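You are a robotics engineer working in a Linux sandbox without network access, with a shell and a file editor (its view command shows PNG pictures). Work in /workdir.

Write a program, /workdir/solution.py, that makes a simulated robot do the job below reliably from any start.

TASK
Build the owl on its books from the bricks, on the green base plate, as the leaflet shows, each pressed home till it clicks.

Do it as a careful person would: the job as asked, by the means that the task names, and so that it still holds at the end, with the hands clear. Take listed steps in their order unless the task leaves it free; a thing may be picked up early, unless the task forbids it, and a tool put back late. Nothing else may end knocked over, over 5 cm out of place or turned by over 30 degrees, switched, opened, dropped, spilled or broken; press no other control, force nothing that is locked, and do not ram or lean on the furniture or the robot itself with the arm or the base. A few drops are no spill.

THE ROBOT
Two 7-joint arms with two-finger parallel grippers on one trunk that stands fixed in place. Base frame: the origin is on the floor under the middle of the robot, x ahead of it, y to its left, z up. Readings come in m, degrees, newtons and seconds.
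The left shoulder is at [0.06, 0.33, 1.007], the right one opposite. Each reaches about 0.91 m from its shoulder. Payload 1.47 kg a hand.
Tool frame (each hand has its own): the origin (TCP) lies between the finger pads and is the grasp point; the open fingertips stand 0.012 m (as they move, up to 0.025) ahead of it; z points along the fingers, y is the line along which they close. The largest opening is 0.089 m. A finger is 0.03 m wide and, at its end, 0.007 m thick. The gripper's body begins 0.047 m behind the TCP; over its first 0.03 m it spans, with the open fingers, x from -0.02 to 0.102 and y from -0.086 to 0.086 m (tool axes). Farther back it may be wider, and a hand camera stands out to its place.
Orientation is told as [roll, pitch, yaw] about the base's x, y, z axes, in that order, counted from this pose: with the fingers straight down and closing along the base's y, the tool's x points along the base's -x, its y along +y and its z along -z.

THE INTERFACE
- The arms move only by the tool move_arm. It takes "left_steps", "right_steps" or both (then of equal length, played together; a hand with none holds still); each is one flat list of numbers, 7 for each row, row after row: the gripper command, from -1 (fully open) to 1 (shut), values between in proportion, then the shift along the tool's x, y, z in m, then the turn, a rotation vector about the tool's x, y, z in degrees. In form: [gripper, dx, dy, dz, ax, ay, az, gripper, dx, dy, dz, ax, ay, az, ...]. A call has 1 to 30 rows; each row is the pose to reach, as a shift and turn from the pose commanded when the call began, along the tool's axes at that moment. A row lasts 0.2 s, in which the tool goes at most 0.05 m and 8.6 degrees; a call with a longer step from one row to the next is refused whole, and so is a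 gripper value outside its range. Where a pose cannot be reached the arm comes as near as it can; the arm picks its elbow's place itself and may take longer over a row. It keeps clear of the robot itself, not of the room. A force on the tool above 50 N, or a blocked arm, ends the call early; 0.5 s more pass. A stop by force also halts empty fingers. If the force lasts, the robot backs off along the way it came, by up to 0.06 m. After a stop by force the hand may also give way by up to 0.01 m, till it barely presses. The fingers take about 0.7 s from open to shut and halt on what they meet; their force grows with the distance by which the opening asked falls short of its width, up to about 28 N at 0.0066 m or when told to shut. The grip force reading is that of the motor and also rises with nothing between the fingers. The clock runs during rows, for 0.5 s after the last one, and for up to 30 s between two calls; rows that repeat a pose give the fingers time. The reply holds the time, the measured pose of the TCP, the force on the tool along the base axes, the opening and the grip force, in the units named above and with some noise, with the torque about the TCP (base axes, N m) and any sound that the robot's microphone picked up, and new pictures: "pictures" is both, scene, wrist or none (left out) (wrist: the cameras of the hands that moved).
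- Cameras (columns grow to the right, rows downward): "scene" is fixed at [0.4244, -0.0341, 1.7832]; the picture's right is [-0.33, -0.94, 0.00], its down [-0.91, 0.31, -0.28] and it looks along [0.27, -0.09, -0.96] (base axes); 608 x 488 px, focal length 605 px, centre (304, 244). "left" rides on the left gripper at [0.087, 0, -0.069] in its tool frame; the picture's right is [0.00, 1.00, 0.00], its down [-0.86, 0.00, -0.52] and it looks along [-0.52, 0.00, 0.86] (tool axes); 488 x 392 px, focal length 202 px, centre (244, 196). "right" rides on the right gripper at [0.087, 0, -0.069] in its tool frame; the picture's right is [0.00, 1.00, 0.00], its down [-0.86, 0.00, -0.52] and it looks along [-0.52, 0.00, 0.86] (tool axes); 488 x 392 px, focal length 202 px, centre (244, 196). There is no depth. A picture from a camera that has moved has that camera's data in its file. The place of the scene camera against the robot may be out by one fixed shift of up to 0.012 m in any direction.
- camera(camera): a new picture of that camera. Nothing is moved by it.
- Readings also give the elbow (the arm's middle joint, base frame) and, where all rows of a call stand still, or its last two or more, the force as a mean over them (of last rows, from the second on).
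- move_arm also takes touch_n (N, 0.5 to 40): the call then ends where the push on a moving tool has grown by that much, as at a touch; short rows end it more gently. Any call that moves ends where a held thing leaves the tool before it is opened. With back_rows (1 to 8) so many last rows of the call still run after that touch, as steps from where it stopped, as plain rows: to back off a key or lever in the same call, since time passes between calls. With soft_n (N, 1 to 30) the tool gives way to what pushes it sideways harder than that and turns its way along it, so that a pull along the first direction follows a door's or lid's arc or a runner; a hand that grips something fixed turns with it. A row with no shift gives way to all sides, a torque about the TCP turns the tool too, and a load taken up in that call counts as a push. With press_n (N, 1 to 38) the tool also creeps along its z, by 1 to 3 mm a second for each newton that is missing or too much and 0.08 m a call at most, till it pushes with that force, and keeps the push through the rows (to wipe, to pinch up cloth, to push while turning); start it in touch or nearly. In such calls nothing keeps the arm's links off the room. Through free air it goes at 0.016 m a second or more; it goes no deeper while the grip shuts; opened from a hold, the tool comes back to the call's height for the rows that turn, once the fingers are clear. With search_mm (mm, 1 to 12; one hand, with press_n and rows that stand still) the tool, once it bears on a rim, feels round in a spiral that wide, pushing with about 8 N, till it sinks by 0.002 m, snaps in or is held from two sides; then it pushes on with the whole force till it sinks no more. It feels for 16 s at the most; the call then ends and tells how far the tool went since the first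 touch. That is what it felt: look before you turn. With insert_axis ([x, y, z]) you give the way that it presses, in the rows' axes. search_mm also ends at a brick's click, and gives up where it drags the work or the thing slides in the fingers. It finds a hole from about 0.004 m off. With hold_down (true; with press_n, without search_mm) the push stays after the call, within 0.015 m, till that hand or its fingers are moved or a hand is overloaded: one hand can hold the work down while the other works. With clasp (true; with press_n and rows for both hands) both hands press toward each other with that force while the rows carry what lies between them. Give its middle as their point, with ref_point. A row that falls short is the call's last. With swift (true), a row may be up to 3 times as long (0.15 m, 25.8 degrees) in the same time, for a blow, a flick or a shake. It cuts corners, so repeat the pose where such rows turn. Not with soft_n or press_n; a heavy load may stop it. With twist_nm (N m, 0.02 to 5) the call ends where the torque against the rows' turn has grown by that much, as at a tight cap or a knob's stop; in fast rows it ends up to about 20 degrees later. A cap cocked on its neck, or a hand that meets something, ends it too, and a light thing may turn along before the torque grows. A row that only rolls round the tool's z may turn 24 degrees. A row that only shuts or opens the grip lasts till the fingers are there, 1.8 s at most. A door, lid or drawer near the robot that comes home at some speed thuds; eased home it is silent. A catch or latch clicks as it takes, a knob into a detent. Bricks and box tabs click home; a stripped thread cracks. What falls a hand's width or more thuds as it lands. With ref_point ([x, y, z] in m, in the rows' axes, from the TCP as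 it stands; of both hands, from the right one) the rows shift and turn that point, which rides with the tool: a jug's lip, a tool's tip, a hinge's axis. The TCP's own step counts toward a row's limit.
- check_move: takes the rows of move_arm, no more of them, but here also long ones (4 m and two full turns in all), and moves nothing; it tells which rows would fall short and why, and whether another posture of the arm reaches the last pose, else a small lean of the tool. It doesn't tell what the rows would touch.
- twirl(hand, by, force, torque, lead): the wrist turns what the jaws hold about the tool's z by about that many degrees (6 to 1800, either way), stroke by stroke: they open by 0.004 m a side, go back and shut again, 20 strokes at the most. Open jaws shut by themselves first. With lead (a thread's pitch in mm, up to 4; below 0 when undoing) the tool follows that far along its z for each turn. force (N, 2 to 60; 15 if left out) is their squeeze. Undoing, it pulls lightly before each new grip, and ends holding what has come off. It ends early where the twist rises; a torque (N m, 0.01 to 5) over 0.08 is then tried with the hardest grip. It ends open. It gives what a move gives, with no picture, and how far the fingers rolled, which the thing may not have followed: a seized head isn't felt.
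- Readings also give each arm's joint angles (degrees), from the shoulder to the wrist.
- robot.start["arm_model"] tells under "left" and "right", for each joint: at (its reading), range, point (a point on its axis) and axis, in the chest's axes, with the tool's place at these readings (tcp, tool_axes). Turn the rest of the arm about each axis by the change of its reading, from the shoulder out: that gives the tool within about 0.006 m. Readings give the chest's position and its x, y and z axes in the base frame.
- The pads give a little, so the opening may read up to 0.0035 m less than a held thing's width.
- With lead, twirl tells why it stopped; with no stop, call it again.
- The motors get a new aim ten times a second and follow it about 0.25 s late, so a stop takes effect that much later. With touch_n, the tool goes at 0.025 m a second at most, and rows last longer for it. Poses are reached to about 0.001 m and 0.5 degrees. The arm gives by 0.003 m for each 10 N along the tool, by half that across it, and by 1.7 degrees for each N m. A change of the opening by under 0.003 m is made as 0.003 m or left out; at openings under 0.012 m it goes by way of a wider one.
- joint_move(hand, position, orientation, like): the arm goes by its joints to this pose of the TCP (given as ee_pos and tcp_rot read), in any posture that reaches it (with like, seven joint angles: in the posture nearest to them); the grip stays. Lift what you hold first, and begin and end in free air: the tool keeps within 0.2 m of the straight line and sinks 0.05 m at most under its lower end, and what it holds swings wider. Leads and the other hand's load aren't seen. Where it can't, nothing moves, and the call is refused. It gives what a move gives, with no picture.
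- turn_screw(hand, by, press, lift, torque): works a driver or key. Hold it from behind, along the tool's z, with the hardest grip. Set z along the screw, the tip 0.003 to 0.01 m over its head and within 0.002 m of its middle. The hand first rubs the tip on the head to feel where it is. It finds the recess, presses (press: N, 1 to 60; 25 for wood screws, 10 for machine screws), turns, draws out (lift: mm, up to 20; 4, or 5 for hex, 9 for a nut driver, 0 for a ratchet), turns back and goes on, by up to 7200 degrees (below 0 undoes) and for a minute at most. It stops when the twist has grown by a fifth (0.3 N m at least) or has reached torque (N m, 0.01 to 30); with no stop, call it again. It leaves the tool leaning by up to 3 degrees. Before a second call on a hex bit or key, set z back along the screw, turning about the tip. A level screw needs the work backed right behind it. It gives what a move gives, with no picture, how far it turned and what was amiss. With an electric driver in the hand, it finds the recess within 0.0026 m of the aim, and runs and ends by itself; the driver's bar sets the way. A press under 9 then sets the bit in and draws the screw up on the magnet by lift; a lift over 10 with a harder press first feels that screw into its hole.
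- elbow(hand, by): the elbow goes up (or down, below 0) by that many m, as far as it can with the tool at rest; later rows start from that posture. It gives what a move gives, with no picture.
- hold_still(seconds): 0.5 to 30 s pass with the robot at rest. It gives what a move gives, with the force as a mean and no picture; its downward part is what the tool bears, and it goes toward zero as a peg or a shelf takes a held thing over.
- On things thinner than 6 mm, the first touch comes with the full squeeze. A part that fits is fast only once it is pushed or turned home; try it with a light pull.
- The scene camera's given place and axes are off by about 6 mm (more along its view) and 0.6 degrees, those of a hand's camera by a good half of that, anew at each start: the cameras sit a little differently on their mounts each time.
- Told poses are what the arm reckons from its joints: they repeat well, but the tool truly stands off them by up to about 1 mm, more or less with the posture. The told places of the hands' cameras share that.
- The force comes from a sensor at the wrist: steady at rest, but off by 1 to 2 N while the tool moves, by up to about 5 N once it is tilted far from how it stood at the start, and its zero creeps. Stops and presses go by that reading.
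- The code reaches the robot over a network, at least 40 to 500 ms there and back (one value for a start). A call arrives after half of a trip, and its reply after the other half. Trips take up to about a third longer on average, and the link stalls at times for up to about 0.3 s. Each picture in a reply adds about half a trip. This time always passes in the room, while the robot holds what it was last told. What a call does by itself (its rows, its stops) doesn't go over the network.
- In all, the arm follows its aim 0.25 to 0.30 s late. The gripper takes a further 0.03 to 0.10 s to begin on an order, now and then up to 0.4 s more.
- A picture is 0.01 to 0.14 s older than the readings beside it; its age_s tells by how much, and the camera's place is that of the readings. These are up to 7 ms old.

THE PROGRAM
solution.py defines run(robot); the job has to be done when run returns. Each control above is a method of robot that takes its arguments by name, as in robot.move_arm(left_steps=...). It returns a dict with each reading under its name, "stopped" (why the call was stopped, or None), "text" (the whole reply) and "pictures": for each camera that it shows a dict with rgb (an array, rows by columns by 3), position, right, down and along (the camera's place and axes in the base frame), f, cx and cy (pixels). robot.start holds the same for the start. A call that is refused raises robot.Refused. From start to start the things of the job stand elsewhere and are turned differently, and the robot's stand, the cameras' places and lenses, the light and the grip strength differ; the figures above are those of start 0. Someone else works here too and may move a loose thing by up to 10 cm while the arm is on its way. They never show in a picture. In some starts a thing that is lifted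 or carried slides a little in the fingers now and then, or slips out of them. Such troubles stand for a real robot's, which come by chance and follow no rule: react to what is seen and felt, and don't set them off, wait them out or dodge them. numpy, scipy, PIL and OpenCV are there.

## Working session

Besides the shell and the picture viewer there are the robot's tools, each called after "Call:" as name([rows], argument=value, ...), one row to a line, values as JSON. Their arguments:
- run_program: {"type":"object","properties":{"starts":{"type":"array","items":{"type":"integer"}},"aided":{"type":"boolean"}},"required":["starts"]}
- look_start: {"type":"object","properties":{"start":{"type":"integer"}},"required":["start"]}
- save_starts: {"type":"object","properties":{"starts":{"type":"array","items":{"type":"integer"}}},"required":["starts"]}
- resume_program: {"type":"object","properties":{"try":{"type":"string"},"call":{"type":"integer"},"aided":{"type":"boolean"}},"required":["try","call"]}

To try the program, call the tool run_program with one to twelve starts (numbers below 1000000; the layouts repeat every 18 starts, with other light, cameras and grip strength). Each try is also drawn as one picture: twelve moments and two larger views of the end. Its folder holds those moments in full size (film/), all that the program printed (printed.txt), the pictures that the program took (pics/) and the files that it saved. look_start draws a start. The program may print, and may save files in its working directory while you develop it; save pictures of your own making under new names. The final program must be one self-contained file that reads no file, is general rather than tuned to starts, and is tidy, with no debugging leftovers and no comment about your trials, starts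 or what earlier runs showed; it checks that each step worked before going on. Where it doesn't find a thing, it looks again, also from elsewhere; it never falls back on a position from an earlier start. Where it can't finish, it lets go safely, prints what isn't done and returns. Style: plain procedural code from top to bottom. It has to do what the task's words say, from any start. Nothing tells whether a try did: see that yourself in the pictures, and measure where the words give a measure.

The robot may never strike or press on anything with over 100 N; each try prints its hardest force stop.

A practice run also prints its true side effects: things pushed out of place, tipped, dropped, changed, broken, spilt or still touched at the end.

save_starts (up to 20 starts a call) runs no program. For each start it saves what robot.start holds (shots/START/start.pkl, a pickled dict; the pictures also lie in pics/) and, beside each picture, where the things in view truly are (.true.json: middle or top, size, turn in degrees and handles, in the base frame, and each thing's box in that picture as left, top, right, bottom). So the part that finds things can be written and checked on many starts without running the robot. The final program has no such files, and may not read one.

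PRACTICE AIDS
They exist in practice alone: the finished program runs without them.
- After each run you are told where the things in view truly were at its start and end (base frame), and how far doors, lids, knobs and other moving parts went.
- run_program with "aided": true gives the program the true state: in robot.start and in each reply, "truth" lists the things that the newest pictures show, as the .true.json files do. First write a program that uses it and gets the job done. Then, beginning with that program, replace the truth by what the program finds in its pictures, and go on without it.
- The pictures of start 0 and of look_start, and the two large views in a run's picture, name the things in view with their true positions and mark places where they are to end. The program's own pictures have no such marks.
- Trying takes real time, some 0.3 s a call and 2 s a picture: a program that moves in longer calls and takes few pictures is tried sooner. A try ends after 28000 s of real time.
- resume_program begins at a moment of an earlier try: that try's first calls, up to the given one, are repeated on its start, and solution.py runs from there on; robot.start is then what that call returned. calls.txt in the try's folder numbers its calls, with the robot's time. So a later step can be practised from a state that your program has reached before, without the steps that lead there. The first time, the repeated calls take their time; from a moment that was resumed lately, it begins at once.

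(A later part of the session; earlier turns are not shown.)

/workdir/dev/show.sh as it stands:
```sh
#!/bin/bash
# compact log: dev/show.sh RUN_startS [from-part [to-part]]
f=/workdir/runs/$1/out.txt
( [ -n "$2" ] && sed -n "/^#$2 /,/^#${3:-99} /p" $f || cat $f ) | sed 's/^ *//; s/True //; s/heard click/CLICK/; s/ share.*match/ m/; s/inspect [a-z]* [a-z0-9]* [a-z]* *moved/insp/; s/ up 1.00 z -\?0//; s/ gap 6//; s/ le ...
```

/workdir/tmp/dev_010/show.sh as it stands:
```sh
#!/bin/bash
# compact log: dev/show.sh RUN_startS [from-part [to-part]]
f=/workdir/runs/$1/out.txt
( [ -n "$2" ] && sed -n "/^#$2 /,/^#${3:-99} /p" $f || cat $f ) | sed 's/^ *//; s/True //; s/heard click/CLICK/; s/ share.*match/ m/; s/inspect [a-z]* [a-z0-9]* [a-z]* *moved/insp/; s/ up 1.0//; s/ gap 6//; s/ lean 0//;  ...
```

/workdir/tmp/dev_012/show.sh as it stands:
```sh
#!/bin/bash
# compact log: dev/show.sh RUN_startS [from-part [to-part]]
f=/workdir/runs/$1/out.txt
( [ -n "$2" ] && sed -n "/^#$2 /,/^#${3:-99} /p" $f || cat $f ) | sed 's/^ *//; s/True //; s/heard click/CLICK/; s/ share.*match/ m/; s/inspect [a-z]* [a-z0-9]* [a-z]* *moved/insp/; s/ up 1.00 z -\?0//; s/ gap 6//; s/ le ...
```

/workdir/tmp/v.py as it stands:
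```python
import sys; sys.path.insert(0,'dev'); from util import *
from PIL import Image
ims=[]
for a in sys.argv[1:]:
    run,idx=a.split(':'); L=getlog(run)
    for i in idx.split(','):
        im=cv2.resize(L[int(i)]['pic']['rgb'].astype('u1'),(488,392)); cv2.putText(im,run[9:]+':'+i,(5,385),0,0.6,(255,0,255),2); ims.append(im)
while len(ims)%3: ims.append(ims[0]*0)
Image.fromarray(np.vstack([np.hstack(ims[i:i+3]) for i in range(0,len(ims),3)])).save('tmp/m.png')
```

```bash
cd /workdir && dev/show.sh 014_start83 3 | cut -c1-2600; dev/show.sh 014_start76 6 | cut -c1-3500; dev/show.sh 014_start77 7 | cut -c1-2500
```

```text
#3 brown 2x2 plate call 160 t 669 | pic 23 | insp 0.6 m 0.48 right lean 8 tw -25 w 31 cost 3.8/4.3 seats False rel 8 at [0.772, -0.141] | take 31.7 [-0. -0.7 0.1] -0.2 | CARRY_ASIDE  | pic 24 | insp 0.9 m 0.48 right tw 40 w 31 cost 0.6/2.1 at [0.702, -0.175] | take 31.7 [0. 0.8 0.1] -0.1 | DROP [29.8 -0. 98.7] | GOTO FAIL right [-0.1 0. 0.6 0.1 -0.2 0.1] [9.6, 51.7, 37.1, 69.0, -30.7, 68.9, -67.5] 83 0.594 | PUT_ASIDE  | CARRY_ASIDE  | NOTE_LOSS  | LOOK_FOR  | pic 25 | pic 26 | jm | pic 27 | insp 1.2 up -1.00 z 10 m 0.51 left lean -0 tw -20 w 31 cost 33.2/33.2 seats False rel -0 at [0.645, -0.035] | take FAIL 55.1 [ -0. 0.7 -61.8] 0.4 | pic 28 | insp 0.5 up -1.00 z 9 m 0.50 left lean -0 tw -20 w 31 cost 33.2/35.2 seats False rel -0 at [0.645, -0.036] | take FAIL 55.1 [ 0.1 -0.7 -62.5] 0.0 | MOVE_ASIDE 1 | pic 29 | insp 0.7 m 0.44 right tw -12 w 31 cost 0.6/1.1 seats False rel 0 at [0.674, -0.069] | take 31.7 [ 0. 0.6 -0. ] 0.1 | CARRY_ASIDE  | pic 30 | insp 1.6 up -1.00 z 9 m 0.47 left tw -20 w 31 cost 33.4/33.4 seats False rel 0 at [0.645, -0.036] | take FAIL 55.1 [ 0.2 -0.2 -62.1] 0.4 | MOVE_ASIDE 0 | pic 31 | insp 0.8 up -1.00 z 8 m 0.51 left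 lean -0 tw -20 w 31 cost 33.4/35.4 seats False rel -0 at [0.645, -0.036] | take FAIL 55.1 [ -0.7 0.3 -62.7] 0.3 | MOVE_ASIDE 0 | pic 32 | insp 0.4 up -1.00 z 9 m 0.52 left tw -20 w 31 cost 33.0/37.1 seats False rel 0 at [0.645, -0.035] | take FAIL 55.1 [ 0.4 -0. -62.8] 0.1 | MOVE_ASIDE 0 | pic 33 | insp 0.4 up -1.00 z 9 m 0.50 right tw -78 w 31 cost 37.0/37.2 seats False rel 0 at [0.653, -0.046] | take FAIL 55.1 [ -0.3 0.3 -61.9] -0.4 | MOVE_ASIDE 0 | pic 34 | insp 0.3 up -1.00 z 9 m 0.50 left tw -20 w 31 cost 33.2/39.2 seats False rel 0 at [0.645, -0.035] | take FAIL 55.1 [ 0.2 -0.1 -62.4] -0.1 | MOVE_ASIDE 0 | pic 35 | insp 0.2 up -1.00 z 9 m 0.52 right lean -0 tw -78 w 31 cost 37.1/39.3 seats False rel -0 at [0.653, -0.046] | take FAIL 54.7 [ 0. 0.4 -62.5] -0.4 | MOVE_ASIDE 0 | pic 36 | insp 0.3 up -1.00 z 9 m 0.52 left lean 24 tw -24 w 31 cost 38.0/39.5 seats False rel 24 at [0.637, -0.024] | take FAIL 55.1 [ 23.1 0. -52.8] 0.3 | MOVE_ASIDE 0 | pic 37 | insp 0.4 up -1.00 z 9 m 0.50 left tw -20 w 31 cost 33.2/41.2 seats False rel 0 at [0.645, -0.036] | take FAIL 55.1 [ 0. -0.1 -62.3] 0.0 | MOVE_ASIDE 0 | pic 38 | insp 0.3 up -1.00 z 9 m 0.52 right tw -78 w 31 cost 37.2/41.4 seats False rel 0 at [0.653, -0.046] | take FAIL 54.7 [ -0.4 0.1 -62.5] -0.3 | MOVE_ASIDE 0 | pic 39 | insp 0.3 up -1.00 z 8 m 0.51 left lean -0 tw -20 w 31 cost 33.1/43.1 seats False rel -0 at [0.645, -0.035] | take FAIL 55.1 [ 0.4 0.1 -62
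END built 3 unclicked 0 calls 345 t 1142 | 

#6 brown 2x4 brick call 331 t 1127 | jm | pic 41 | insp 1.8 m 0.49 right lean 16 tw 19 w 31 cost 3.0/3.2 at [0.776, -0.082] | take 31.6 [-0. -0.6 -0. ] 0.5 | DROP [ 31.1 -0.3 115.3] | GOTO FAIL right [ 0.2 -0.2 0.4 -0. -0.1 -0.2] [-14.3, 39.9, 47.3, 95.9, -21.1, 46.6, -41.7] 56 0.52 | PUT_ASIDE  | CARRY_ASIDE  | NOTE_LOSS  | LOOK_FOR  | pic 42 | pic 43 | inspect brown 2x4 brick None None | LOOK_FOR  | pic 44 | pic 45 | pic 46 | inspect brown 2x4 brick None None | pic 47 | pic 48 | inspect brown 2x4 brick None None | MOVE_ASIDE 1 | pic 49 | insp 0.7 m 0.38 right tw -73 w 31 cost 0.6/0.8 seats False rel 0 at [0.692, -0.132] | take 31.6 [ 0. 0.5 -0. ] 0.5 | CARRY_ASIDE  | pic 50 | pic 51 | inspect brown 2x4 brick None None | MOVE_ASIDE 0 | pic 52 | pic 53 | inspect brown 2x4 brick None None | MOVE_ASIDE 0 | pic 54 | pic 55 | inspect brown 2x4 brick None None | MOVE_ASIDE 0 | pic 56 | inspect brown 2x4 brick None None | MOVE_ASIDE 0 | pic 57 | inspect brown 2x4 brick None None | MOVE_ASIDE 0 | pic 58 | pic 59 | inspect brown 2x4 brick None None | MOVE_ASIDE 0 | pic 60 | pic 61 | inspect brown 2x4 brick None None | MOVE_ASIDE 0 | pic 62 | inspect brown 2x4 brick None None | MOVE_ASIDE 0 | pic 63 | inspect brown 2x4 brick None None | MOVE_ASIDE 0 | pic 64 | pic 65 | inspect brown 2x4 brick None None | MOVE_ASIDE 0 | 
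END built 6 unclicked 0 calls 400 t 1610 | 

#7 white 2x2 brick call 233 t 972 | pic 28 | insp 0.2 m 0.44 right tw 45 w 31 cost 0.6/0.7 at [0.488, -0.071] | take 31.6 [ 0. -0.4 0. ] 0.1 | DROP [ 30. 0.1 131.8] | GOTO FAIL right [-0. 0.2 -0.6 0.1 -0.2 0.1] [32.3, 31.6, 10.9, 90.1, -6.5, 59.1, 9.2] -5 0.541 | PUT_ASIDE  | CARRY_ASIDE  | NOTE_LOSS  | LOOK_FOR  | jm | pic 29 | pic 30 | inspect white 2x2 brick None None | LOOK_FOR  | pic 31 | pic 32 | pic 33 | jm | pic 34 | jm | pic 35 | inspect white 2x2 brick None None | LOOK_FOR  | pic 36 | pic 37 | pic 38 | jm | pic 39 | pic 40 | pic 41 | pic 42 | inspect white 2x2 brick None None | MOVE_ASIDE 0 | LOOK_FOR  | pic 43 | pic 44 | pic 45 | jm | pic 46 | pic 47 | inspect white 2x2 brick None None | MOVE_ASIDE 0 | LOOK_FOR  | pic 48 | pic 49 | pic 50 | jm | pic 51 | pic 52 | inspect white 2x2 brick None None | MOVE_ASIDE 0 | LOOK_FOR  | pic 53 | pic 54 | pic 55 | jm | pic 56 | pic 57 | inspect white 2x2 brick None None | MOVE_ASIDE 0 | LOOK_FOR  | pic 58 | pic 59 | inspect white 2x2 brick None None | MOVE_ASIDE 0 | LOOK_FOR  | pic 60 | pic 61 | pic 62 | jm | pic 63 | jm | pic 64 | inspect white 2x2 brick None None | MOVE_ASIDE 0 | LOOK_FOR  | pic 65 | pic 66 | pic 67 | jm | pic 68 | pic 69 | inspect white 2x2 brick None None | MOVE_ASIDE 0 | LOOK_FOR  | pic 70 | pic 71 | pic 72 | jm | pic 73 | jm | pic 74 | pic 75 | pic 76 | inspect white 2x2 brick None None | MOVE_ASIDE 0 | LOOK_FOR  | pic 77 | pic 78 | inspect white 2x2 brick None None | MOVE_ASIDE 0 | LOOK_FOR  | pic 79 | pic 80 | inspect white 2x2 brick None None | MOVE_ASIDE 0 | LOOK_FOR  | pic 81 | pic 82 | pic 83 | jm | pic 84 | jm | pic 85 | pic 86 | inspect white 2x2 brick None None | MOVE_ASIDE 0 | 
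END built 7 unclicked 0 calls 397 t 1464 | 
```

```bash
cd /workdir && cat dev/p7_act.py
```

```text
# ---------------------------------------------------------------- looking around

class Unfinished(Exception):
    """The job can't go on."""


def view_pose(job, hand, point, away, swing=0, load=()):
    """A safe pose from which the hand's camera sees the point at about this distance, ahead of the fingers."""
    for lean in range(12, 49, 6):
        axes = tool_axes(direction(point - SHOULDER[hand]) + swing, lean)
        tool = frame(point - axes @ (CAMERA_ON_TOOL + away * np.array([-0.24, 0, 0.97])), axes)
        bulk = np.vstack([hand_points(FULL_OPENING), np.reshape(load, (-1, 3))])
        tool = shift(z=max(lift_needed(job, apply(tool, bulk)), 0)) @ tool
        if stretch(hand, tool) < LONGEST_STRETCH:
            break
    return tool


def nearer_hand(point):
    return HANDS[int(point[1] < 0)]


def open_wide(job, hand):
    """Has the fingers open during the next move."""
    job.opening[hand] = FULL_OPENING


def overviews(job):
    """Views of the whole table: the scene camera's, then the hands' from high up."""
    yield make_view(snapshot(job, "scene"))
    for hand, y in product(HANDS, (0.15, -0.1)):
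        go_to(job, hand, frame([0.45, y * SIDE[hand], 1.1], tool_axes(-15 * SIDE[hand], 35)))
        yield look(job, hand)


def find_workplace(job):
    """Finds the tray and the base plate roughly."""
    for hand in HANDS:
        park(job, hand)
    for view in overviews(job):
        for patch in green_patches(view, TABLE_HEIGHT)[:3]:
            tray, share = find_tray([view], frame(patch[:3, 3]), 0.13, range(-45, 46), 0.003)
            if share > 0.25:
                job.tray, job.base, job.last_seen = tray, patch, patch[:3, 3]
                return
    raise Unfinished("the tray with the base plate wasn't found")


def survey(job):
    """Has both hands look the tray over, to set their cameras right and to find base plate, rim and parts."""
    views = []
    for hand in HANDS:
        shots = []
        for point, away in [(job.base[:3, 3], 0.24)] + [(apply(job.tray, [x, y * SIDE[hand], 0]), 0.28) for x, y in VIEWPOINTS]:
            go_to(job, hand, view_pose(job, hand, point, away))
            shots.append((snapshot(job, hand), tool_pose(job, hand)))
        job.correction[hand] = shift(*np.median([camera_correction(*shot) for shot in shots], axis=0))
        views.append([hand_view(picture, job.correction[hand], tool, FULL_OPENING) for picture, tool in shots])
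    views = [view for pair in zip(*views) for view in pair]
    heights = [job.base[2, 3] for view in views[:2] if search_base(job, view)]
    if not heights:
        find_base_again(job, nearer_hand(job.base[:3, 3]))
    job.tray[2, 3] = job.base[2, 3] = np.mean(heights or job.base[2, 3])
    job.level_known = True
    job.base = job.base @ turn(z=180 * (job.base[0, 1] < 0))
    job.tray, _ = find_tray(views, job.tray, 0.048, np.arange(-2.4, 2.5, 0.2), 0.0015)
    for view in views:
        scan(job, view, view["camera"][:3, 3], 0.28)


def feel_tray(job):
    """Has each hand touch the tray near the base plate, for its exact height."""
    heights = {}
    for hand in HANDS[::-1]:
        for spot in free_spots(job, hand, job.base)[:60:20]:
            job.opening[hand] = 0.02
            above = frame(spot + (tip_length(0.02) + 0.028) * UP, tool_axes(direction(spot - SHOULDER[hand])))
            met = go_to(job, hand, above) and feel_down(job, hand, 0.034, 2)
            height = tool_pose(job, hand)[2, 3] - tip_length(job.readings[hand + "_width"])
            if met and abs(height - spot[2]) < 0.004:
                heights[hand] = height
                break
    if heights:
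        job.tray[2, 3] = job.base[2, 3] = np.mean(list(heights.values()))
        job.height_error.update({hand: job.tray[2, 3] - height for hand, height in heights.items()})


def find_base_again(job, hand, load=()):
    for away, swing in ((0.26, 0), (0.3, 50), (0.3, -50), (0.38, 0)):
        go_to(job, hand, view_pose(job, hand, job.base[:3, 3], away, swing, load), load)
        if search_base(job, look(job, hand)):
            return
    raise Unfinished("the base plate wasn't found")


def spare_parts(job, kind):
    """The loose parts of a kind, those near the owl first."""
    return sorted((part for part in job.loose if part["kind"] == kind), key=lambda part: apart(part["pose"], job.base))


def look_for(job, kind, count):
    """Looks around, from where such a part was last seen outward, till so many of this kind have turned up."""
    job.lost.add(kind)
    near = job.last_seen
    points = [apply(job.tray, [x, y * side, 0]) for x, y in VIEWPOINTS + ((-0.05, 0.05), (0.05, 0.48)) for side in (1, -1)]
    points.sort(key=lambda point: np.linalg.norm(point - near))
    similar = sorted((part for part in job.loose if kind in part["votes"] and part["kind"] != kind),
                     key=lambda part: part["votes"][kind] / max(part["votes"].values()), reverse=True)
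    stops = [(near, 0.24, swing) for swing in (0, 70, -70)] + [(part["pose"][:3, 3], 0.17, 0) for part in similar[:2]]
    for point, away, swing in stops + [(point, 0.25, swing) for swing in (35, -35) for point in points]:
        hand = nearer_hand(point)
        open_wide(job, hand)
        go_to(job, hand, view_pose(job, hand, np.append(point[:2], job.tray[2, 3]), away, swing))
        view = look(job, hand)
        scan(job, view, view["camera"][:3, 3], 0.28)
        if len(spare_parts(job, kind)) >= count:
            return
    if not spare_parts(job, kind):
        raise Unfinished(f"no {kind} was found")


# ---------------------------------------------------------------- handling parts

def seen_again(job, hand, tool, part):
    """Looks for a known part from this pose of the hand; returns it as it lies now, or None."""
    open_wide(job, hand)
    go_to(job, hand, tool)
    view = look(job, hand)
    for new in scan(job, view, middle_of(part["kind"], part["pose"]), 0.085):
        if distance(new, part) < 0.025:
            return new if new["kind"] == part["kind"] else None
    new = dict(part, **fitted(view, clues_in(view), part["kind"], part["pose"], [5, 5, 1, 3, 3, 10]))
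    if is_level(part["pose"]) or not believable(job, new):
        return None
    job.loose = [new] + [known for known in job.loose if known is not part]
    return new


def inspect(job, part, planner):
    """Looks at a part from close by; returns it as it lies now and the planner's plan for it, if there is one.

    A part that lies flat is looked at from just over its grasp, any other from straight above.
    """
    plan = planner(part) if lies_flat(job, part["pose"]) else None
    if plan:
        tool = plan["poses"][0] @ inverse(plan["hold"])
        room = clearance(job, shift(z=0.03) @ tool, {"width": FULL_OPENING, "gap": 0.0}, obstacles(job, part["pose"]))
        lift = 0.03 if room > 0.004 else lift_needed(job, apply(tool, hand_points(FULL_OPENING)))
        part = seen_again(job, plan["hand"], shift(z=lift) @ tool, part)
    if part and not (plan and lies_flat(job, part["pose"]) and not doubtful(job, part)):
        middle = middle_of(part["kind"], part["pose"])
        part = seen_again(job, nearer_hand(middle), view_pose(job, nearer_hand(middle), middle, 0.16), part)
    return part, part and planner(part)


def holds(job, plan):
    return abs(job.readings[plan["hand"] + "_width"] - plan["width"]) < 0.003


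def let_go(job, plan):
    set_opening(job, plan["hand"], max(plan["width"], job.readings[plan["hand"] + "_width"]) + 2 * plan["gap"])
    job.held = None
    rise(job, plan["hand"], 0.04)


def take_hold(job, kind, plan):
    """Closes the fingers on the part; tells whether they hold it. For a plate they first feel for the ground."""
    hand, tool = plan["hand"], plan["poses"][0] @ inverse(plan["hold"])
    opening = plan["width"] + 2 * plan["gap"]
    above = shift(z=0.028) @ tool
    job.opening[hand] = opening
    if apart(tool_pose(job, hand), above) > 0.02 or np.linalg.norm(turn_of(inverse(above) @ tool_pose(job, hand))) > 12:
        if not go_to(job, hand, above):
            return False
    glide(job, hand, above)
    settle(job, hand, above)
    growth = (tip_length(plan["width"]) - tip_length(opening)) * -tool[2, 2]
    on_ground = KINDS[kind][4] == PLATE and lies_flat(job, plan["poses"][0])
    if on_ground:
        met = feel_down(job, hand, 0.028 + growth + 0.005)
        landed = tool_pose(job, hand)[2, 3] + growth + (0.0004 if plan["by_studs"] else TIP_ROOM) - tool[2, 3]
        tool = shift(z=landed) @ tool
        arrived = met and abs(landed) < 0.003
    else:
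        if feel_down(job, hand, 0.028, 4):
            rise(job, hand, growth + TIP_ROOM)
        arrived = tool_pose(job, hand)[2, 3] - tool[2, 3] < (0.003 if plan["seats"] else 0.01)
    if arrived:
        settle(job, hand, tool, 2 * on_ground)
        set_opening(job, hand, 0.0)
    if not (arrived and holds(job, plan)):
        let_go(job, plan)
        return False
    error = (inverse(tool_pose(job, hand)) @ tool)[:3, 3]
    plan["hold"] = shift(error[0], 0, error[2]) @ plan["hold"]
    return True


def load_of(kind, plan):
    return apply(plan["hold"], model_of(kind)["outline"])


def check_hold(job, view, kind, plan):
    """Measures how the part sits in the fingers and notes it in the plan; tells whether it still sits level.

    A slide along the line of sight hardly shows, so a clear slide is taken to have gone straight down.
    """
    tool, pose = view["tool"], view["tool"] @ plan["hold"]
    middle = middle_of(kind, pose)
    sight = (middle - view["camera"][:3, 3]) @ tool[:3, :3]
    pivot = frame(middle, tool[:3, :3]) @ turn(y=direction(sight[::-2]))
    clues = clues_in(view)
    guesses = {}
    for angle in range(-30, 31, 6):
        tipped = pivot @ turn(y=angle) @ inverse(pivot) @ pose
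        score, _, place = agreement(view, clues, kind, tipped, 18)
        guesses[angle] = score * (1 - abs(angle) / 200), shift(*pivot[:3, 0] * (pivot[:3, 0] @ (place - middle))) @ tipped
    readings = []
    for start, tipping, doubt in ((pose, 0, 0), (guesses[0][1], 0, 0.03), (max(guesses.values(), key=lambda guess: guess[0])[1], 4, 0.06)):
        motion, match = fit(view, [(model_of(kind), start)], pivot, [3, 0.4, 0, 0, tipping, 0], rounds=8)
        level = np.linalg.norm(turn_of(inverse(pose) @ motion @ start)) < 6
        if level != bool(tipping):
            readings.append((match - doubt, level, motion @ start))
    _, level, seen = max(readings, key=lambda reading: reading[0])
    if KINDS[kind][1:3] == ("round", 2):
        seen = fit(view, [(model_of(kind), seen)], seen, [0, 0, 0, 0, 0, 5])[0] @ seen
    slid = pivot[:3, 0] @ (middle_of(kind, seen) - middle)
    if abs(slid) > CLEAR_SLIDE:
        seen = shift(*slid * (UP / pivot[2, 0] - pivot[:3, 0])) @ seen
        plan["unsure along"] = pivot[:3, 2] / pivot[2, 2]
    plan["hold"] = inverse(tool) @ seen
    return level


def set_down(job, plan, pose):
    """Lowers the held part to pose till it rests, and lets go."""
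    hand = plan["hand"]
    feel_down(job, hand, tool_pose(job, hand)[2, 3] - (pose @ inverse(plan["hold"]))[2, 3] + 0.006)
    let_go(job, plan)


def carry_aside(job, kind, plan, pose):
    """Carries the held part to pose on the tray and leaves it there."""
    if holds(job, plan):
        go_to(job, plan["hand"], shift(z=0.03) @ pose @ inverse(plan["hold"]), load_of(kind, plan))
    if holds(job, plan):
        set_down(job, plan, pose)
        job.loose.append({"kind": kind, "pose": pose, "votes": {kind: 0.5}})
    else:
        note_loss(job, kind, plan["hand"])


def note_loss(job, kind, hand):
    job.lost.add(kind)
    job.held, job.last_seen = None, tool_pose(job, hand)[:3, 3]
    open_wide(job, hand)


def fetch(job, part, planner):
    """Picks a part up as the planner has it; returns the plan, or None if the hand stays empty."""
    job.last_seen = part["pose"][:3, 3]
    part, plan = inspect(job, part, planner)
    if plan is None:
        return None
    if not take_hold(job, part["kind"], plan):
        job.misses.append(plan["poses"][0] @ inverse(plan["hold"]))
        job.lost.add(part["kind"])
        return None
    job.held, job.misses = (part["kind"], plan), []
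    job.loose = [known for known in job.loose if known is not part]
    return plan


def sight_seat(job, view, kind, seat, plan, least_match):
    """Measures where the owl stands, by the parts around the seat; tells whether it is about where it was."""
    view = without(view, [(model_of(kind), view["tool"] @ plan["hold"])])
    earlier = job.base
    motion, match = fit(view, owl_items(job, view, seat[2, 3] - 0.03), job.base @ seat, [3, 3, 0, 0, 0, 2], 8)
    job.base = motion @ job.base
    if match > least_match and green_overlap(job, view) > 0.75:
        return True
    job.base = earlier
    return False


def studs_under(job, kind, seat):
    """The places of the studs that go into a part on its seat."""
    studs = np.vstack([apply(pose, model_of(name)["studs"]) for name, pose in standing_parts(job)])
    return studs[np.all(np.abs(apply(inverse(seat), studs)) < np.append(half_size(kind), MM), axis=1)]


def land(job, seat, plan, goal):
    """Lowers the held part onto the studs, a little away from its neighbours; tells whether it came down to them."""
    hand = plan["hand"]
    beside = [pose[0, 3] for _, pose in job.built if abs(pose[2, 3] - seat[2, 3]) < MM]
    away = job.base[:3, 0] * (np.sign(seat[0, 3] - beside[0]) if beside else 0)
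    target = goal @ inverse(plan["hold"])
    for margin in (0.0025, 0.0055):
        high, low = (shift(*margin * away + height * UP) @ target for height in (0.028, 0.009))
        glide(job, hand, high)
        if not glide(job, hand, low, 0.005, touch_n=3):
            settle(job, hand, low)
            met = feel_down(job, hand, 0.012, 2)
            excess = tool_pose(job, hand)[2, 3] - target[2, 3] - 0.0038
            if met and abs(excess) < 0.005 and holds(job, plan):
                plan["hold"] = inverse(target) @ shift(*-excess * plan.pop("unsure along", np.zeros(3))) @ goal
                return True
        rise(job, hand, high[2, 3] - tool_pose(job, hand)[2, 3])
    return False


def press_in(job, hand, target, radius, limit):
    """Stirs the held part lightly till the studs catch it, then pushes ever harder; tells whether it went down."""
    start = tool_pose(job, hand)
    way = complex(*(target - start)[:2, 3])
    rows = np.arange(1, 26)
    stir = way * np.minimum(rows / 4, 1) + radius * np.sin(np.pi * rows / 25) * np.exp(2j * np.pi * rows / 7)
    push(job, hand, min(limit / 3, 4), [shift(point.real, point.imag) @ start for point in stir])
    for share in (0.55, 0.8, 1.0, 1.0):
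        if (tool_pose(job, hand) - target)[2, 3] > (-0.002 if job.unclicked else NEARLY_HOME):
            push(job, hand, share * limit, [tool_pose(job, hand)] * 6, soft_n=1)
    down = (tool_pose(job, hand) - target)[2, 3] < NEARLY_HOME
    ease_off(job, hand)
    return down or not job.unclicked


def ease_off(job, hand):
    """Lets the push down in steps, so that the hand doesn't spring back and pull."""
    for force in np.arange(min(job.readings[hand + "_ft_force"][2], 30) - 4, 3.5, -4):
        push(job, hand, force, [tool_pose(job, hand)] * 3, soft_n=1)
    push(job, hand, 2.5, [tool_pose(job, hand)] * 6, soft_n=1)


def put_aside(job, kind, plan):
    """Leaves the held part on a free spot of the tray, or else where it came from."""
    hand, origin = plan["hand"], plan["poses"][0]
    spots = free_spots(job, hand, tool_pose(job, hand))
    pose = plan_put_down(job, kind, hand, plan, lean_of(origin @ inverse(plan["hold"])), spots)
    carry_aside(job, kind, plan, origin if pose is None else pose)


def hover(job, kind, seat, plan, aim):
    """Carries the held part to just above its seat and measures both; tells whether all is ready for landing."""
    hand = plan["hand"]
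    for least_match in (0.15, 0.08, 0.08):
        above = shift(z=0.03) @ job.base @ aim @ inverse(plan["hold"])
        back = shift(*-0.03 * tool_axes(heading_of(above))[:, 0]) @ above
        if not (go_to(job, hand, back if reaches(hand, back) else above, load_of(kind, plan)) and holds(job, plan)):
            return False
        view = look(job, hand)
        if not check_hold(job, view, kind, plan):
            return False
        if sight_seat(job, view, kind, seat, plan, least_match):
            return True
        find_base_again(job, hand, load_of(kind, plan))
    raise Unfinished("the owl doesn't look as it should")


def seat_part(job, kind, seat, plan):
    """Carries the held part to its seat, presses it in and lets go; tells whether it was left there."""
    hand = plan["hand"]
    aim = inverse(job.base) @ plan["poses"][1]
    studs = len(studs_under(job, kind, seat))
    if hover(job, kind, seat, plan, aim):
        job.unclicked += 1
        if land(job, seat, plan, job.base @ aim):
            target = job.base @ aim @ inverse(plan["hold"])
            tries = ((0.0016, 6), (0.003, 8), (0.0045, 10), (0.006, 14))[slice(4) if studs < 6 else slice(3)]
            if any(press_in(job, hand, target, radius, min(force + 3 * studs, 24)) for radius, force in tries) or studs >= 6:
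                job.base = shift(*(tool_pose(job, hand) - target)[:2, 3]) @ job.base
                let_go(job, plan)
                return True
            rise(job, hand, 0.025)
        job.unclicked = max(job.unclicked - 1, 0)
    put_aside(job, kind, plan)
    return False


def press_from_above(job, kind, seat, inmost=False):
    """Presses with the shut fingers on a part's studs, those over the studs that bear it, till all has clicked.

    With inmost it takes only those next to the owl's middle. It stops if the owl gives way.
    Returns how far the part then stands above its seat; that is infinite if the fingers didn't get at it.
    """
    bearing = studs_under(job, kind, seat)[:, :2]
    studs = np.array([stud for stud in apply(seat, model_of(kind)["studs"])
                      if np.linalg.norm(bearing - stud[:2], axis=1).min() < MM])
    if inmost:
        studs = studs[np.abs(studs[:, 0]) < np.abs(studs[:, 0]).min() + MM]
    spot = job.base @ frame(studs.mean(axis=0) + (STUD_HEIGHT + MM) * UP)
    plan = plan_press(job, spot)
    if plan is None:
        return np.inf
    hand, home, height = plan["hand"], shift(z=-MM) @ spot @ inverse(plan["hold"]), np.inf
    job.opening[hand] = 0.0
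    if go_to(job, hand, shift(z=0.016) @ home) and feel_down(job, hand, 0.019, 2):
        first, unclicked = tool_pose(job, hand), job.unclicked
        height = first[2, 3] - home[2, 3]
        for number, force in enumerate(min(10 + 5 * len(bearing), 38) * np.array([0.3, 0.5, 0.65, 0.8, 1, 1])):
            wanted = (job.unclicked or number == 0) and (height > NEARLY_HOME or force < 20 or len(bearing) > 4)
            steady = -0.0012 < height < 0.0065 and apart(tool_pose(job, hand), first) < 0.003 and job.unclicked <= unclicked
            if wanted and steady:
                push(job, hand, force, [tool_pose(job, hand)] * 7, soft_n=1)
                height = tool_pose(job, hand)[2, 3] - home[2, 3]
        ease_off(job, hand)
    rise(job, hand, 0.03)
    return height


def press_wing(job, seat):
    """Presses on the slanted face of a slope whose studs are covered, toward the studs that bear the wing."""
    pose = job.base @ seat
    plan = plan_wing_press(job, pose)
    if plan is None:
        return
    hand, way = plan["hand"], (pose @ turn(y=22))[:3, :3] @ -UP
    job.opening[hand] = 0.0
    if go_to(job, hand, shift(z=0.012) @ pose @ inverse(plan["hold"])) and feel_down(job, hand, 0.022, 1.5):
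        first = tool_pose(job, hand)
        for force in (3, 5, 7, 9, 11, 13):
            if job.unclicked and apart(tool_pose(job, hand), first) < 0.003:
                push(job, hand, force, [tool_pose(job, hand)] * 3, way, soft_n=1)
        glide(job, hand, shift(*-0.008 * way) @ tool_pose(job, hand), 0.002)
    rise(job, hand, 0.03)


def press_home(job):
    """Presses on the newest parts and the wings till all has clicked; tells whether the very newest is down on its seat."""
    if job.unclicked and press_from_above(job, *job.built[-1]) > NEARLY_HOME and job.unclicked:
        return False
    wings = [(kind, seat) for kind, seat in job.built[:-3] if kind == "brown slope"]
    for kind, seat in (job.built[:-4:-1] + wings) * 2:
        if job.unclicked and press_from_above(job, kind, seat, inmost=True) == np.inf and kind == "brown slope":
            press_wing(job, seat)
    return True


def take_back(job, plan):
    """Takes the newest part, which only rests on the studs, off the owl again."""
    kind, seat = job.built.pop()
    job.unclicked -= 1
    plan["poses"][0] = shift(z=STUD_HEIGHT) @ frame((job.base @ seat)[:3, 3], plan["poses"][1][:3, :3])
    take_hold(job, kind, plan)
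    put_aside(job, kind, plan)


def press_last_three(job):
    """Gives the newest parts one more press, where no later part will bear down on them."""
    for kind, seat in job.built[-3:]:
        press_from_above(job, kind, seat)
    press_home(job)


def add_part(job, kind, seat):
    """Finds a part of this kind and builds it in, trying again in other ways where a step fails."""
    for attempt in range(14):
        if job.built and apart(job.site, job.base) > 0.025:
            arrange_site(job)
        count = [name for name, _ in leaflet_seats()[len(job.built):]].count(kind) if kind in job.lost else 1
        if len(spare_parts(job, kind)) < count:
            look_for(job, kind, count)
        part = spare_parts(job, kind)[0]
        plan = fetch(job, part, lambda seen: plan_move(job, seen, seat, attempt > 4))
        if plan is None and attempt > 2:
            neighbours = [known for known in job.loose if 0.02 < distance(known, part) < 0.08]
            move_aside(job, sorted(neighbours, key=lambda known: distance(known, part))[:1])
        elif plan and not plan["seats"]:
            carry_aside(job, kind, plan, plan["poses"][1])
        elif plan and seat_part(job, kind, seat, plan):
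            job.built.append((kind, seat))
            if press_home(job):
                return
            take_back(job, plan)
    raise Unfinished(f"the {kind} couldn't be brought to its seat")


def move_aside(job, parts):
    for part in parts:
        plan = fetch(job, known_as(job, part) or part, lambda seen: plan_shuffle(job, seen))
        if plan:
            carry_aside(job, part["kind"], plan, plan["poses"][1])


def arrange_site(job):
    """Draws the base plate into the reach of both arms, and clears away parts that the owl would hem in."""
    site = best_site(job)
    if site is not job.base:
        job.base_way = line(job.base, site, 0.02)
        move_aside(job, in_the_way(job, job.base_way))
        job.base_way = []
        draw_base(job, site)
    move_aside(job, [part for part in job.loose if gets_hemmed_in(job, part)])
    job.site = job.base


def draw_base(job, site):
    kind, seat = job.built[-1]
    hand = nearer_hand(job.base[:3, 3])
    open_wide(job, hand)
    find_base_again(job, hand)
    plan = plan_base_move(job, site)
    if plan and take_hold(job, kind, plan):
        hand = plan["hand"]
        rise(job, hand, 0.002)
        glide(job, hand, shift(z=0.002) @ plan["poses"][1] @ inverse(plan["hold"]), 0.005, touch_n=8)
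        job.base = shift(*(tool_pose(job, hand) @ plan["hold"] - plan["poses"][1])[:2, 3]) @ site
        set_down(job, plan, job.base @ seat)
        open_wide(job, hand)
        find_base_again(job, hand)


def run(robot):
    job = SimpleNamespace(
        robot=robot, readings=robot.start, working=None, held=None, misses=[],
        opening=dict.fromkeys(HANDS, FULL_OPENING), correction=dict.fromkeys(HANDS, np.eye(4)),
        height_error=dict.fromkeys(HANDS, 0.0), tray=shift(1.5, 0, TABLE_HEIGHT), level_known=False,
        base=None, site=np.eye(4), base_way=[], built=[], unclicked=0, loose=[], lost=set(), last_seen=None)
    seats = leaflet_seats()
    try:
        find_workplace(job)
        survey(job)
        feel_tray(job)
        for kind, seat in seats:
            add_part(job, kind, seat)
            if kind in ("brown slope", "brown round brick") and job.built[-2][0] == kind:
                press_last_three(job)
        print("Not finished: all parts are on, but not every click was heard." if job.unclicked else "The owl is built.")
    except (Unfinished, robot.Refused) as trouble:
        print(f"Not finished: {trouble}. Still to go on: {', '.join(kind for kind, _ in seats[len(job.built):])}.")
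        if job.held:
            put_aside(job, *job.held)
    for hand in HANDS:
        park(job, hand)
```

```bash
cd /workdir && cat dev/p5_find.py; python tmp/v.py 014_start83:27,28 014_start76:42,43,45 014_start77:29,30,31,34
```

```text
# ---------------------------------------------------------------- finding the base plate, the tray and the parts

def colour_maps(view):
    """For each colour, how much each pixel looks like it, from -1 to 1; white can only be ruled out."""
    lightness = view["rgb"].min(axis=2) * view["clear"]
    white = np.median(view["rgb"][lightness >= np.percentile(lightness, 85)], axis=0)
    hue, saturation, value = cv2.split(cv2.cvtColor(view["rgb"] / np.maximum(white, 1), cv2.COLOR_RGB2HSV))
    vivid = np.clip((saturation - 0.2) / 0.15, -1, 1)
    maps = {"white": -np.maximum(vivid, 0)}
    for colour, (middle, width, weakest, strongest) in COLOURS.items():
        chroma = saturation * value
        tests = [vivid, (width - np.abs(wrap(hue - middle))) / 4, (chroma - weakest) / 0.1, (strongest - chroma) / 0.1]
        maps[colour] = np.maximum(np.min(tests, axis=0), -1)
    return {colour: likeness * view["clear"] for colour, likeness in maps.items()}


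def green_patches(view, z):
    """Where the base plate may lie, the likeliest place first."""
    green = cv2.morphologyEx(np.uint8(colour_maps(view)["green"] > 0), cv2.MORPH_CLOSE, np.ones((3, 3), np.uint8))
    patches = []
    for contour in cv2.findContours(green, cv2.RETR_EXTERNAL, cv2.CHAIN_APPROX_NONE)[0]:
        outline = np.float32(on_level(view, contour[:, 0], z + PLATE)[:, :2])
        middle, (length, width), angle = cv2.minAreaRect(outline)
        if min(length, width) > 0.03 and 0.2 < middle[0] < 1.0 and abs(middle[1]) < 0.7:
            misfit = abs(max(length, width) - 8 * PITCH) + abs(min(length, width) - 6 * PITCH)
            misfit += 0.1 * (middle[0] - cv2.contourArea(outline) / (length * width))
            patches.append((misfit, shift(*middle, z) @ turn(z=angle + 90 * (width > length))))
    return [pose for _, pose in sorted(patches, key=lambda patch: patch[0])]


def find_tray(views, guess, reach, angles, cell):
    """The pose near guess at which most edges in the views lie along the tray's rim, and the share that do."""
    counts = np.rint((TRAY_HALF + reach + 0.004) / cell).astype(int)
    grid = np.dstack([*np.mgrid[-counts[0]:counts[0] + 1, -counts[1]:counts[1] + 1] * cell,
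                      np.full(2 * counts + 1, RIM_HEIGHT / 2)])
    border = int(round(reach / cell))
    outside = np.abs(grid[border:-border, border:-border, :2]) - TRAY_HALF
    pattern = np.float32(np.where(outside[..., 1] > outside[..., 0], 1, -1) * np.exp(-(outside.max(axis=2) / 0.004) ** 2))
    scores = []
    for angle in angles:
        edges, seen = 0, 0.5
        for view in views:
            pixels = np.float32(project(view, apply(guess @ turn(z=angle), grid)))
            clear = ~grown(cv2.remap(view["clear"], pixels, None, cv2.INTER_NEAREST) == 0, 2)
            edges += edge_field(cv2.remap(view["tones"], pixels, None, cv2.INTER_LINEAR), 1500 * cell)[..., 0] * clear
            seen += clear
        _, score, _, (column, row) = cv2.minMaxLoc(cv2.matchTemplate(np.float32(edges / seen), pattern, cv2.TM_CCORR))
        scores.append((score / np.abs(pattern).sum(), angle, (row - border) * cell, (column - border) * cell))
    score, angle, x, y = max(scores)
    return guess @ turn(z=angle) @ shift(x, y), score


def standing_parts(job):
    return [("base plate", np.eye(4))] + job.built


def floor_under(job, points):
    """How high the table, the tray, its rim or the owl reach under these points."""
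    outside = (np.abs(apply(inverse(job.tray), points)[..., :2]) - TRAY_HALF).max(axis=-1)
    heights = np.select([outside > 0, outside > -RIM_WIDTH], [-TRAY_FLOOR, RIM_HEIGHT], 0.0)
    for kind, seat in standing_parts(job):
        over = np.all(np.abs(apply(inverse(job.base @ seat), points)[..., :2]) < half_size(kind), axis=-1)
        heights = np.where(over, seat[2, 3] + KINDS[kind][4] + STUD_HEIGHT, heights)
    return job.tray[2, 3] + heights


def middle_of(kind, pose):
    return apply(pose, [0, 0, KINDS[kind][4] / 2])


def laid_down(job, kind, turned, point):
    """The pose of a part that is turned like this and rests with its middle over the point."""
    x, y, _ = point - middle_of(kind, turned)
    return shift(x, y, floor_under(job, point) - apply(turned, model_of(kind)["outline"])[:, 2].min()) @ turned


@lru_cache(maxsize=None)
def attitudes(kind, fallen):
    """The ways in which a part may be turned as it stands, or as it lies after a fall, in groups that are tried apart."""
    _, shape, nx, ny, height = KINDS[kind]
    rests = [(turn(), symmetry(kind))]
    if fallen and shape == "slope":
        rests = [(rest, 360) for rest in (turn(x=90), turn(x=-90), turn(y=-90), turn(y=135))]
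    elif fallen:
        rests = [(turn(x=180), symmetry(kind))] + [(turn(x=90), 360), (turn(y=90), 360)][:(height > PLATE) * (1 + (nx != ny))]
    span = 90 if shape == "slope" and not fallen else 180
    return [[turn(z=yaw) @ rest for yaw in range(first, min(first + span, period), 15)]
            for rest, period in rests for first in range(0, period, span)]


@lru_cache(maxsize=None)
def leanings(kind):
    """The ways in which a part may be turned as it leans on something, in a group for each tilt."""
    period = symmetry(kind)
    groups = []
    for tilt in range(12, 180, 13):
        if KINDS[kind][4] > PLATE or abs(tilt - 90) > 20:
            ways = range(0, period, 45 if abs(tilt - 90) > 60 else 30)
            groups.append([turn(z=yaw) @ turn(x=tilt) @ turn(z=way) for yaw in range(0, 360, 15) for way in ways])
    return groups


def clues_in(view):
    """For each colour, the layers that agreement() slides a part over."""
    field = edge_field(view["tones"], 3) * view["clear"][..., None]
    return {colour: np.float32(np.dstack([field, view["clear"], likeness])) for colour, likeness in colour_maps(view).items()}


def agreement(view, clues, kind, pose, reach):
    """Slides a part over the picture; returns how much edges and colour speak for it, per pixel too, and where."""
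    items = [(model_of(kind), pose)]
    box = window(view, items, 4)
    edges, body = sketch(view, items, box)
    ring = grown(body > 0, 4) & ~grown(body > 0, 1) & (KINDS[kind][0] != "white")
    pattern = np.dstack([edges, -0.3 * (edges ** 2).sum(axis=2), 0.6 * (body - ring)])
    score, pixels = slide(clues[KINDS[kind][0]], pattern, box, reach)
    middle = middle_of(kind, pose)
    return score, score / max(np.sum(body + ring), 1), on_level(view, project(view, middle) + pixels, middle[2])


def best_pose(job, view, clues, kind, choices, point, reach):
    """The score and the pose of the best of these ways to turn a part near a point."""
    results = [agreement(view, clues, kind, laid_down(job, kind, turned, point), reach) for turned in choices]
    best = int(np.argmax([score for score, _, _ in results]))
    return results[best][0], laid_down(job, kind, choices[best], results[best][2])


def inner_agreement(view, clues, kind, pose):
    """How alike the edges within a part's outline, mostly those of its studs, are in drawing and picture."""
    items = [(model_of(kind), pose)]
    box = window(view, items, 4)
    edges, body = sketch(view, items, box)
    inside = ~grown(body < 1, 2) & (crop(view["clear"], box) > 0)
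    drawn, seen = edges[inside], crop(clues["white"], box)[inside, :2]
    return max(np.sum(drawn * seen), 0) / (np.linalg.norm(drawn) * np.linalg.norm(seen) + 1)


def fitted(view, clues, kind, pose, spreads):
    """The part of this kind that suits the picture best near this pose."""
    motion, match = fit(view, [(model_of(kind), pose)], frame(middle_of(kind, pose)), spreads, zoom=3)
    pose = motion @ pose
    score, share, _ = agreement(view, clues, kind, pose, 0)
    merit = max(score, 1) * max(0.4 + match, 0.01) * (0.2 + inner_agreement(view, clues, kind, pose))
    return {"kind": kind, "pose": pose, "share": share, "match": match, "merit": merit}


def lying_flat(job, view, clues, kind, pose):
    choices = [turn(z=yaw) @ frame(axes=pose[:3, :3]) for yaw in range(-9, 10, 3)]
    _, pose = best_pose(job, view, clues, kind, choices, middle_of(kind, pose), 6)
    return fitted(view, clues, kind, pose, [4, 4, 0, 0, 0, 15])


def sunk(job, kind, pose):
    """How deep a part at this pose would stand in what is under it."""
    points = apply(pose, solid_points(kind))
    return np.max(floor_under(job, points) - points[:, 2])


def doubtful(job, part):
    return part.get("match", 1) < GOOD_MATCH or sunk(job, part["kind"], part["pose"]) > 0.003


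def perched(job, view, clues, kind, pose):
    """The best reading of a part near pose that leans on something; a lost one may be turned any way."""
    guesses = []
    for choices in leanings(kind)[:None if kind in job.lost else 3]:
        results = []
        for turned in choices:
            guess = laid_down(job, kind, turned, middle_of(kind, pose))
            guess = shift(z=np.clip(sunk(job, kind, guess), -0.013, 0.013)) @ guess
            score, _, place = agreement(view, clues, kind, guess, 18)
            results.append((score, shift(*place - middle_of(kind, guess)) @ guess))
        guesses.append(max(results, key=lambda result: result[0]))
    guesses.sort(key=lambda guess: -guess[0])
    readings = [fitted(view, clues, kind, guess, [5, 5, 3, 8, 8, 15]) for _, guess in guesses[:5]]
    best = max(readings, key=lambda part: part["merit"])
    return max(best, fitted(view, clues, kind, best["pose"], [5, 5, 3, 8, 8, 15]), key=lambda part: part["merit"])


def identify(job, view, clues, pixel, colours, reach):
    """The parts of these colours that may explain the picture around a pixel, the best first."""
    levels = [0.008] + [seat[2, 3] + KINDS[kind][4] + 0.012 for kind, seat in job.built[-1:] if job.lost]
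    kinds = [kind for kind in KINDS if KINDS[kind][0] in colours]
    parts = []
    for level, fallen in product(levels, (False, True)):
        point = on_level(view, pixel, job.tray[2, 3] + level)
        if level > 0.008 and point[2] - floor_under(job, point) > 0.035:
            continue
        guesses = [(*best_pose(job, view, clues, kind, choices, point, reach), kind)
                   for kind in kinds if kind in job.lost or not fallen for choices in attitudes(kind, fallen)]
        guesses.sort(key=lambda guess: -guess[0])
        for score, pose, kind in guesses[:6]:
            if score >= min(0.7 * guesses[0][0], guesses[0][0]):
                parts.append(lying_flat(job, view, clues, kind, pose))
                parts[-1]["merit"] *= 0.9 if fallen else 1
    parts.sort(key=lambda part: -part["merit"])
    if doubtful(job, parts[0]) and parts[0]["share"] > 0.6 * least_share(parts[0]) and in_sight(view, parts[0]) > 0.7:
        for kind in sorted({part["kind"] for part in parts[:2]} | job.lost.intersection(kinds)):
            parts.append(perched(job, view, clues, kind, parts[0]["pose"]))
            parts[-1]["merit"] *= 0.85
    return sorted(parts, key=lambda part: -part["merit"])


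def least_share(part):
    return 0.06 if KINDS[part["kind"]][0] == "white" else 0.4 if part["pose"][2, 2] > 0 else 0.3


def believable(job, part):
    on_table = abs(apply(inverse(job.tray), middle_of(part["kind"], part["pose"]))[0]) < TRAY_HALF[0] + 0.03
    return on_table and part["match"] > 0.2 and part["share"] > least_share(part) and part["merit"] > 10


def owl_items(job, view, above=-1.0):
    """The base plate and the parts on it that reach higher than above, in the order for drawing."""
    parts = [(kind, job.base @ seat) for kind, seat in standing_parts(job) if seat[2, 3] + KINDS[kind][4] > above]
    parts.sort(key=lambda part: (round((inverse(job.base) @ part[1])[2, 3], 4), -apart(part[1], view["camera"])))
    return [(model_of(kind), pose) for kind, pose in parts]


def green_showing(view, items, box):
    """Where in box the first item, the base plate, shows from under the others."""
    labels = draw(view, items, box, 1)
    return (labels > 0) & (labels <= len(items[0][0]["shades"]))


def green_overlap(job, view):
    """How well the green in a view agrees with where the base plate is thought to be, from 0 to 1."""
    items = owl_items(job, view)
    box = window(view, items[:1], 15)
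    clear = crop(view["clear"], box) > 0
    expected, seen = green_showing(view, items, box) & clear, crop(colour_maps(view)["green"] > 0, box)
    return (expected & grown(seen, 2)).sum() / ((expected | seen & ~grown(expected, 2)).sum() + 1)


def search_base(job, view):
    """Looks for the base plate, with all that stands on it, anywhere in a view; tells whether it is there."""
    earlier = job.base
    clues = np.dstack([edge_field(view["tones"], 3) * view["clear"][..., None], colour_maps(view)["green"]])
    heights = [0] if job.level_known else np.arange(-0.04, 0.041, 0.004)
    stages = (([turn(z=yaw) for yaw in range(-90, 90, 6)], 60), ([shift(z=height) for height in heights], 30),
              ([turn(z=yaw) for yaw in range(-9, 10)], 15))
    for patch in green_patches(view, earlier[2, 3])[:2] + [earlier] * job.level_known:
        job.base = frame(patch[:3, 3], earlier[:3, :3])
        for changes, reach in stages:
            results = []
            for guess in [job.base @ change for change in changes]:
                job.base = guess
                items = owl_items(job, view)
                box = window(view, items[:1], 3)
                pattern = np.dstack([sketch(view, items, box)[0], green_showing(view, items, box)])
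                score, pixels = slide(np.float32(clues), np.float32(pattern), box, reach)
                place = on_level(view, project(view, job.base[:3, 3]) + pixels, job.base[2, 3])
                results.append((score, frame(place, job.base[:3, :3])))
            job.base = max(results, key=lambda result: result[0])[1]
        motion, match = fit(view, owl_items(job, view), job.base, [5, 5, 0 if job.level_known else 15, 0, 0, 5], rounds=12)
        job.base = motion @ job.base
        if match > 0.2 and green_overlap(job, view) > 0.75:
            return True
    job.base = earlier
    return False


def in_sight(view, part):
    """The share of a part's corners that the view shows."""
    pixels = np.rint(project(view, apply(part["pose"], model_of(part["kind"])["points"]))).astype(int) + 1
    clear = np.pad(view["clear"], 1)
    return clear[pixels[:, 1].clip(0, clear.shape[0] - 1), pixels[:, 0].clip(0, clear.shape[1] - 1)].mean()


def distance(part, neighbour):
    return np.linalg.norm(middle_of(part["kind"], part["pose"]) - middle_of(neighbour["kind"], neighbour["pose"]))


def known_as(job, part):
    return next((known for known in job.loose if distance(part, known) < 0.02), None)


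def voted(job, parts):
    """Chooses among the readings of one part, with a say for the earlier views of it."""
    earlier = (known_as(job, parts[0]) or {}).get("votes", {})
    votes = {part["kind"]: (part["merit"] / parts[0]["merit"]) ** 2 + 0.6 * earlier.get(part["kind"], 0)
             for part in parts[::-1]}
    return dict(max(parts, key=lambda part: votes[part["kind"]]), votes=votes)


def without_owl(job, view):
    """The view with the owl marked as not clear, but for patches that have the colour of a lost part instead of its own."""
    items, maps = owl_items(job, view), colour_maps(view)
    labels = draw(view, items, (0, 0, *view["clear"].shape[::-1]), 1)
    own = np.array([""] + [model["colour"] for model, _ in items for _ in model["shades"]])
    hidden = grown(labels > 0, 2)
    for colour in {KINDS[kind][0] for kind in job.lost}:
        strange = (maps[colour] >= 0.3 * (colour != "white")) & (own != colour)[labels] & (labels > 0)
        hidden &= ~grown(~grown(~strange, 3), 9)
    return dict(view, clear=view["clear"] * ~hidden)


def scan(job, view, around, radius):
    """Brings the list of loose parts up to date with what a view shows within radius of a point."""
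    view = without_owl(job, view)
    maps, clues = colour_maps(view), clues_in(view)
    ground = on_level(view, np.dstack(np.indices(view["clear"].shape)[::-1]), job.tray[2, 3] + RIM_HEIGHT / 2)
    size = apply(view["to_camera"], ground)[..., 2] / view["f"]
    outside = np.abs(apply(inverse(job.tray), ground)[..., :2]) - TRAY_HALF
    todo = np.all(outside < (0.022, 0.11), axis=2) & (view["clear"] > 0)
    wanted = np.linalg.norm(ground[..., :2] - around[:2], axis=2) < radius + 0.01
    marks = np.max([maps[colour] for colour in COLOURS if colour != "green"], axis=0) > 0.3
    marks = cv2.morphologyEx(np.uint8(marks), cv2.MORPH_OPEN, np.ones((3, 3)))
    marks = cv2.morphologyEx(marks, cv2.MORPH_CLOSE, np.ones((3, 3))) > 0
    found = []
    for white in (False, True):
        if white:
            spots = cv2.morphologyEx(cv2.blur(view["tones"].mean(axis=2), (2, 2)), cv2.MORPH_BLACKHAT, np.ones((9, 9)))
            marks = todo & ~grown(marks | (maps["green"] > 0), 3) & (np.abs(outside.max(axis=2)) > 0.007) & (spots > 12)
            marks = cv2.morphologyEx(np.uint8(marks), cv2.MORPH_CLOSE, np.ones((15, 15))) > 0
        while True:
            depth = cv2.distanceTransform(np.pad(np.uint8(marks & todo), 1), cv2.DIST_L2, 3)[1:-1, 1:-1] * size
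            seed = np.unravel_index(np.argmax(depth * wanted), depth.shape)
            if depth[seed] * wanted[seed] < 0.0045:
                break
            labels = cv2.connectedComponents(np.uint8(depth > 0))[1]
            blob = (labels == labels[seed]) & (np.linalg.norm(ground - ground[seed], axis=2) < 0.055)
            shares = {colour: (maps[colour][blob] > 0).mean() for colour in COLOURS if colour != "green"}
            colours = ["white"] if white else [c for c in shares if shares[c] >= 0.4 * max(shares.values())]
            parts = identify(job, view, clues, np.argwhere(blob).mean(axis=0)[::-1], colours, int(0.025 / size[seed]))
            if believable(job, parts[0]):
                found.append(voted(job, parts))
                body = silhouette(view, [(model_of(found[-1]["kind"]), found[-1]["pose"])])
                todo[grown(body, 3)] = False
                for clue in clues.values():
                    clue[body] = 0
            if todo[seed]:
                todo[blob] = False
    found = [part for part in found if in_sight(view, part) == 1 or in_sight(view, part) > 0.7 and not known_as(job, part)]
    kept = [part for part in job.loose if apart(part["pose"], frame(around)) > radius or in_sight(view, part) < 1]
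    job.loose = found + [part for part in kept if all(distance(part, new) > 0.02 for new in found)]
    return found
```

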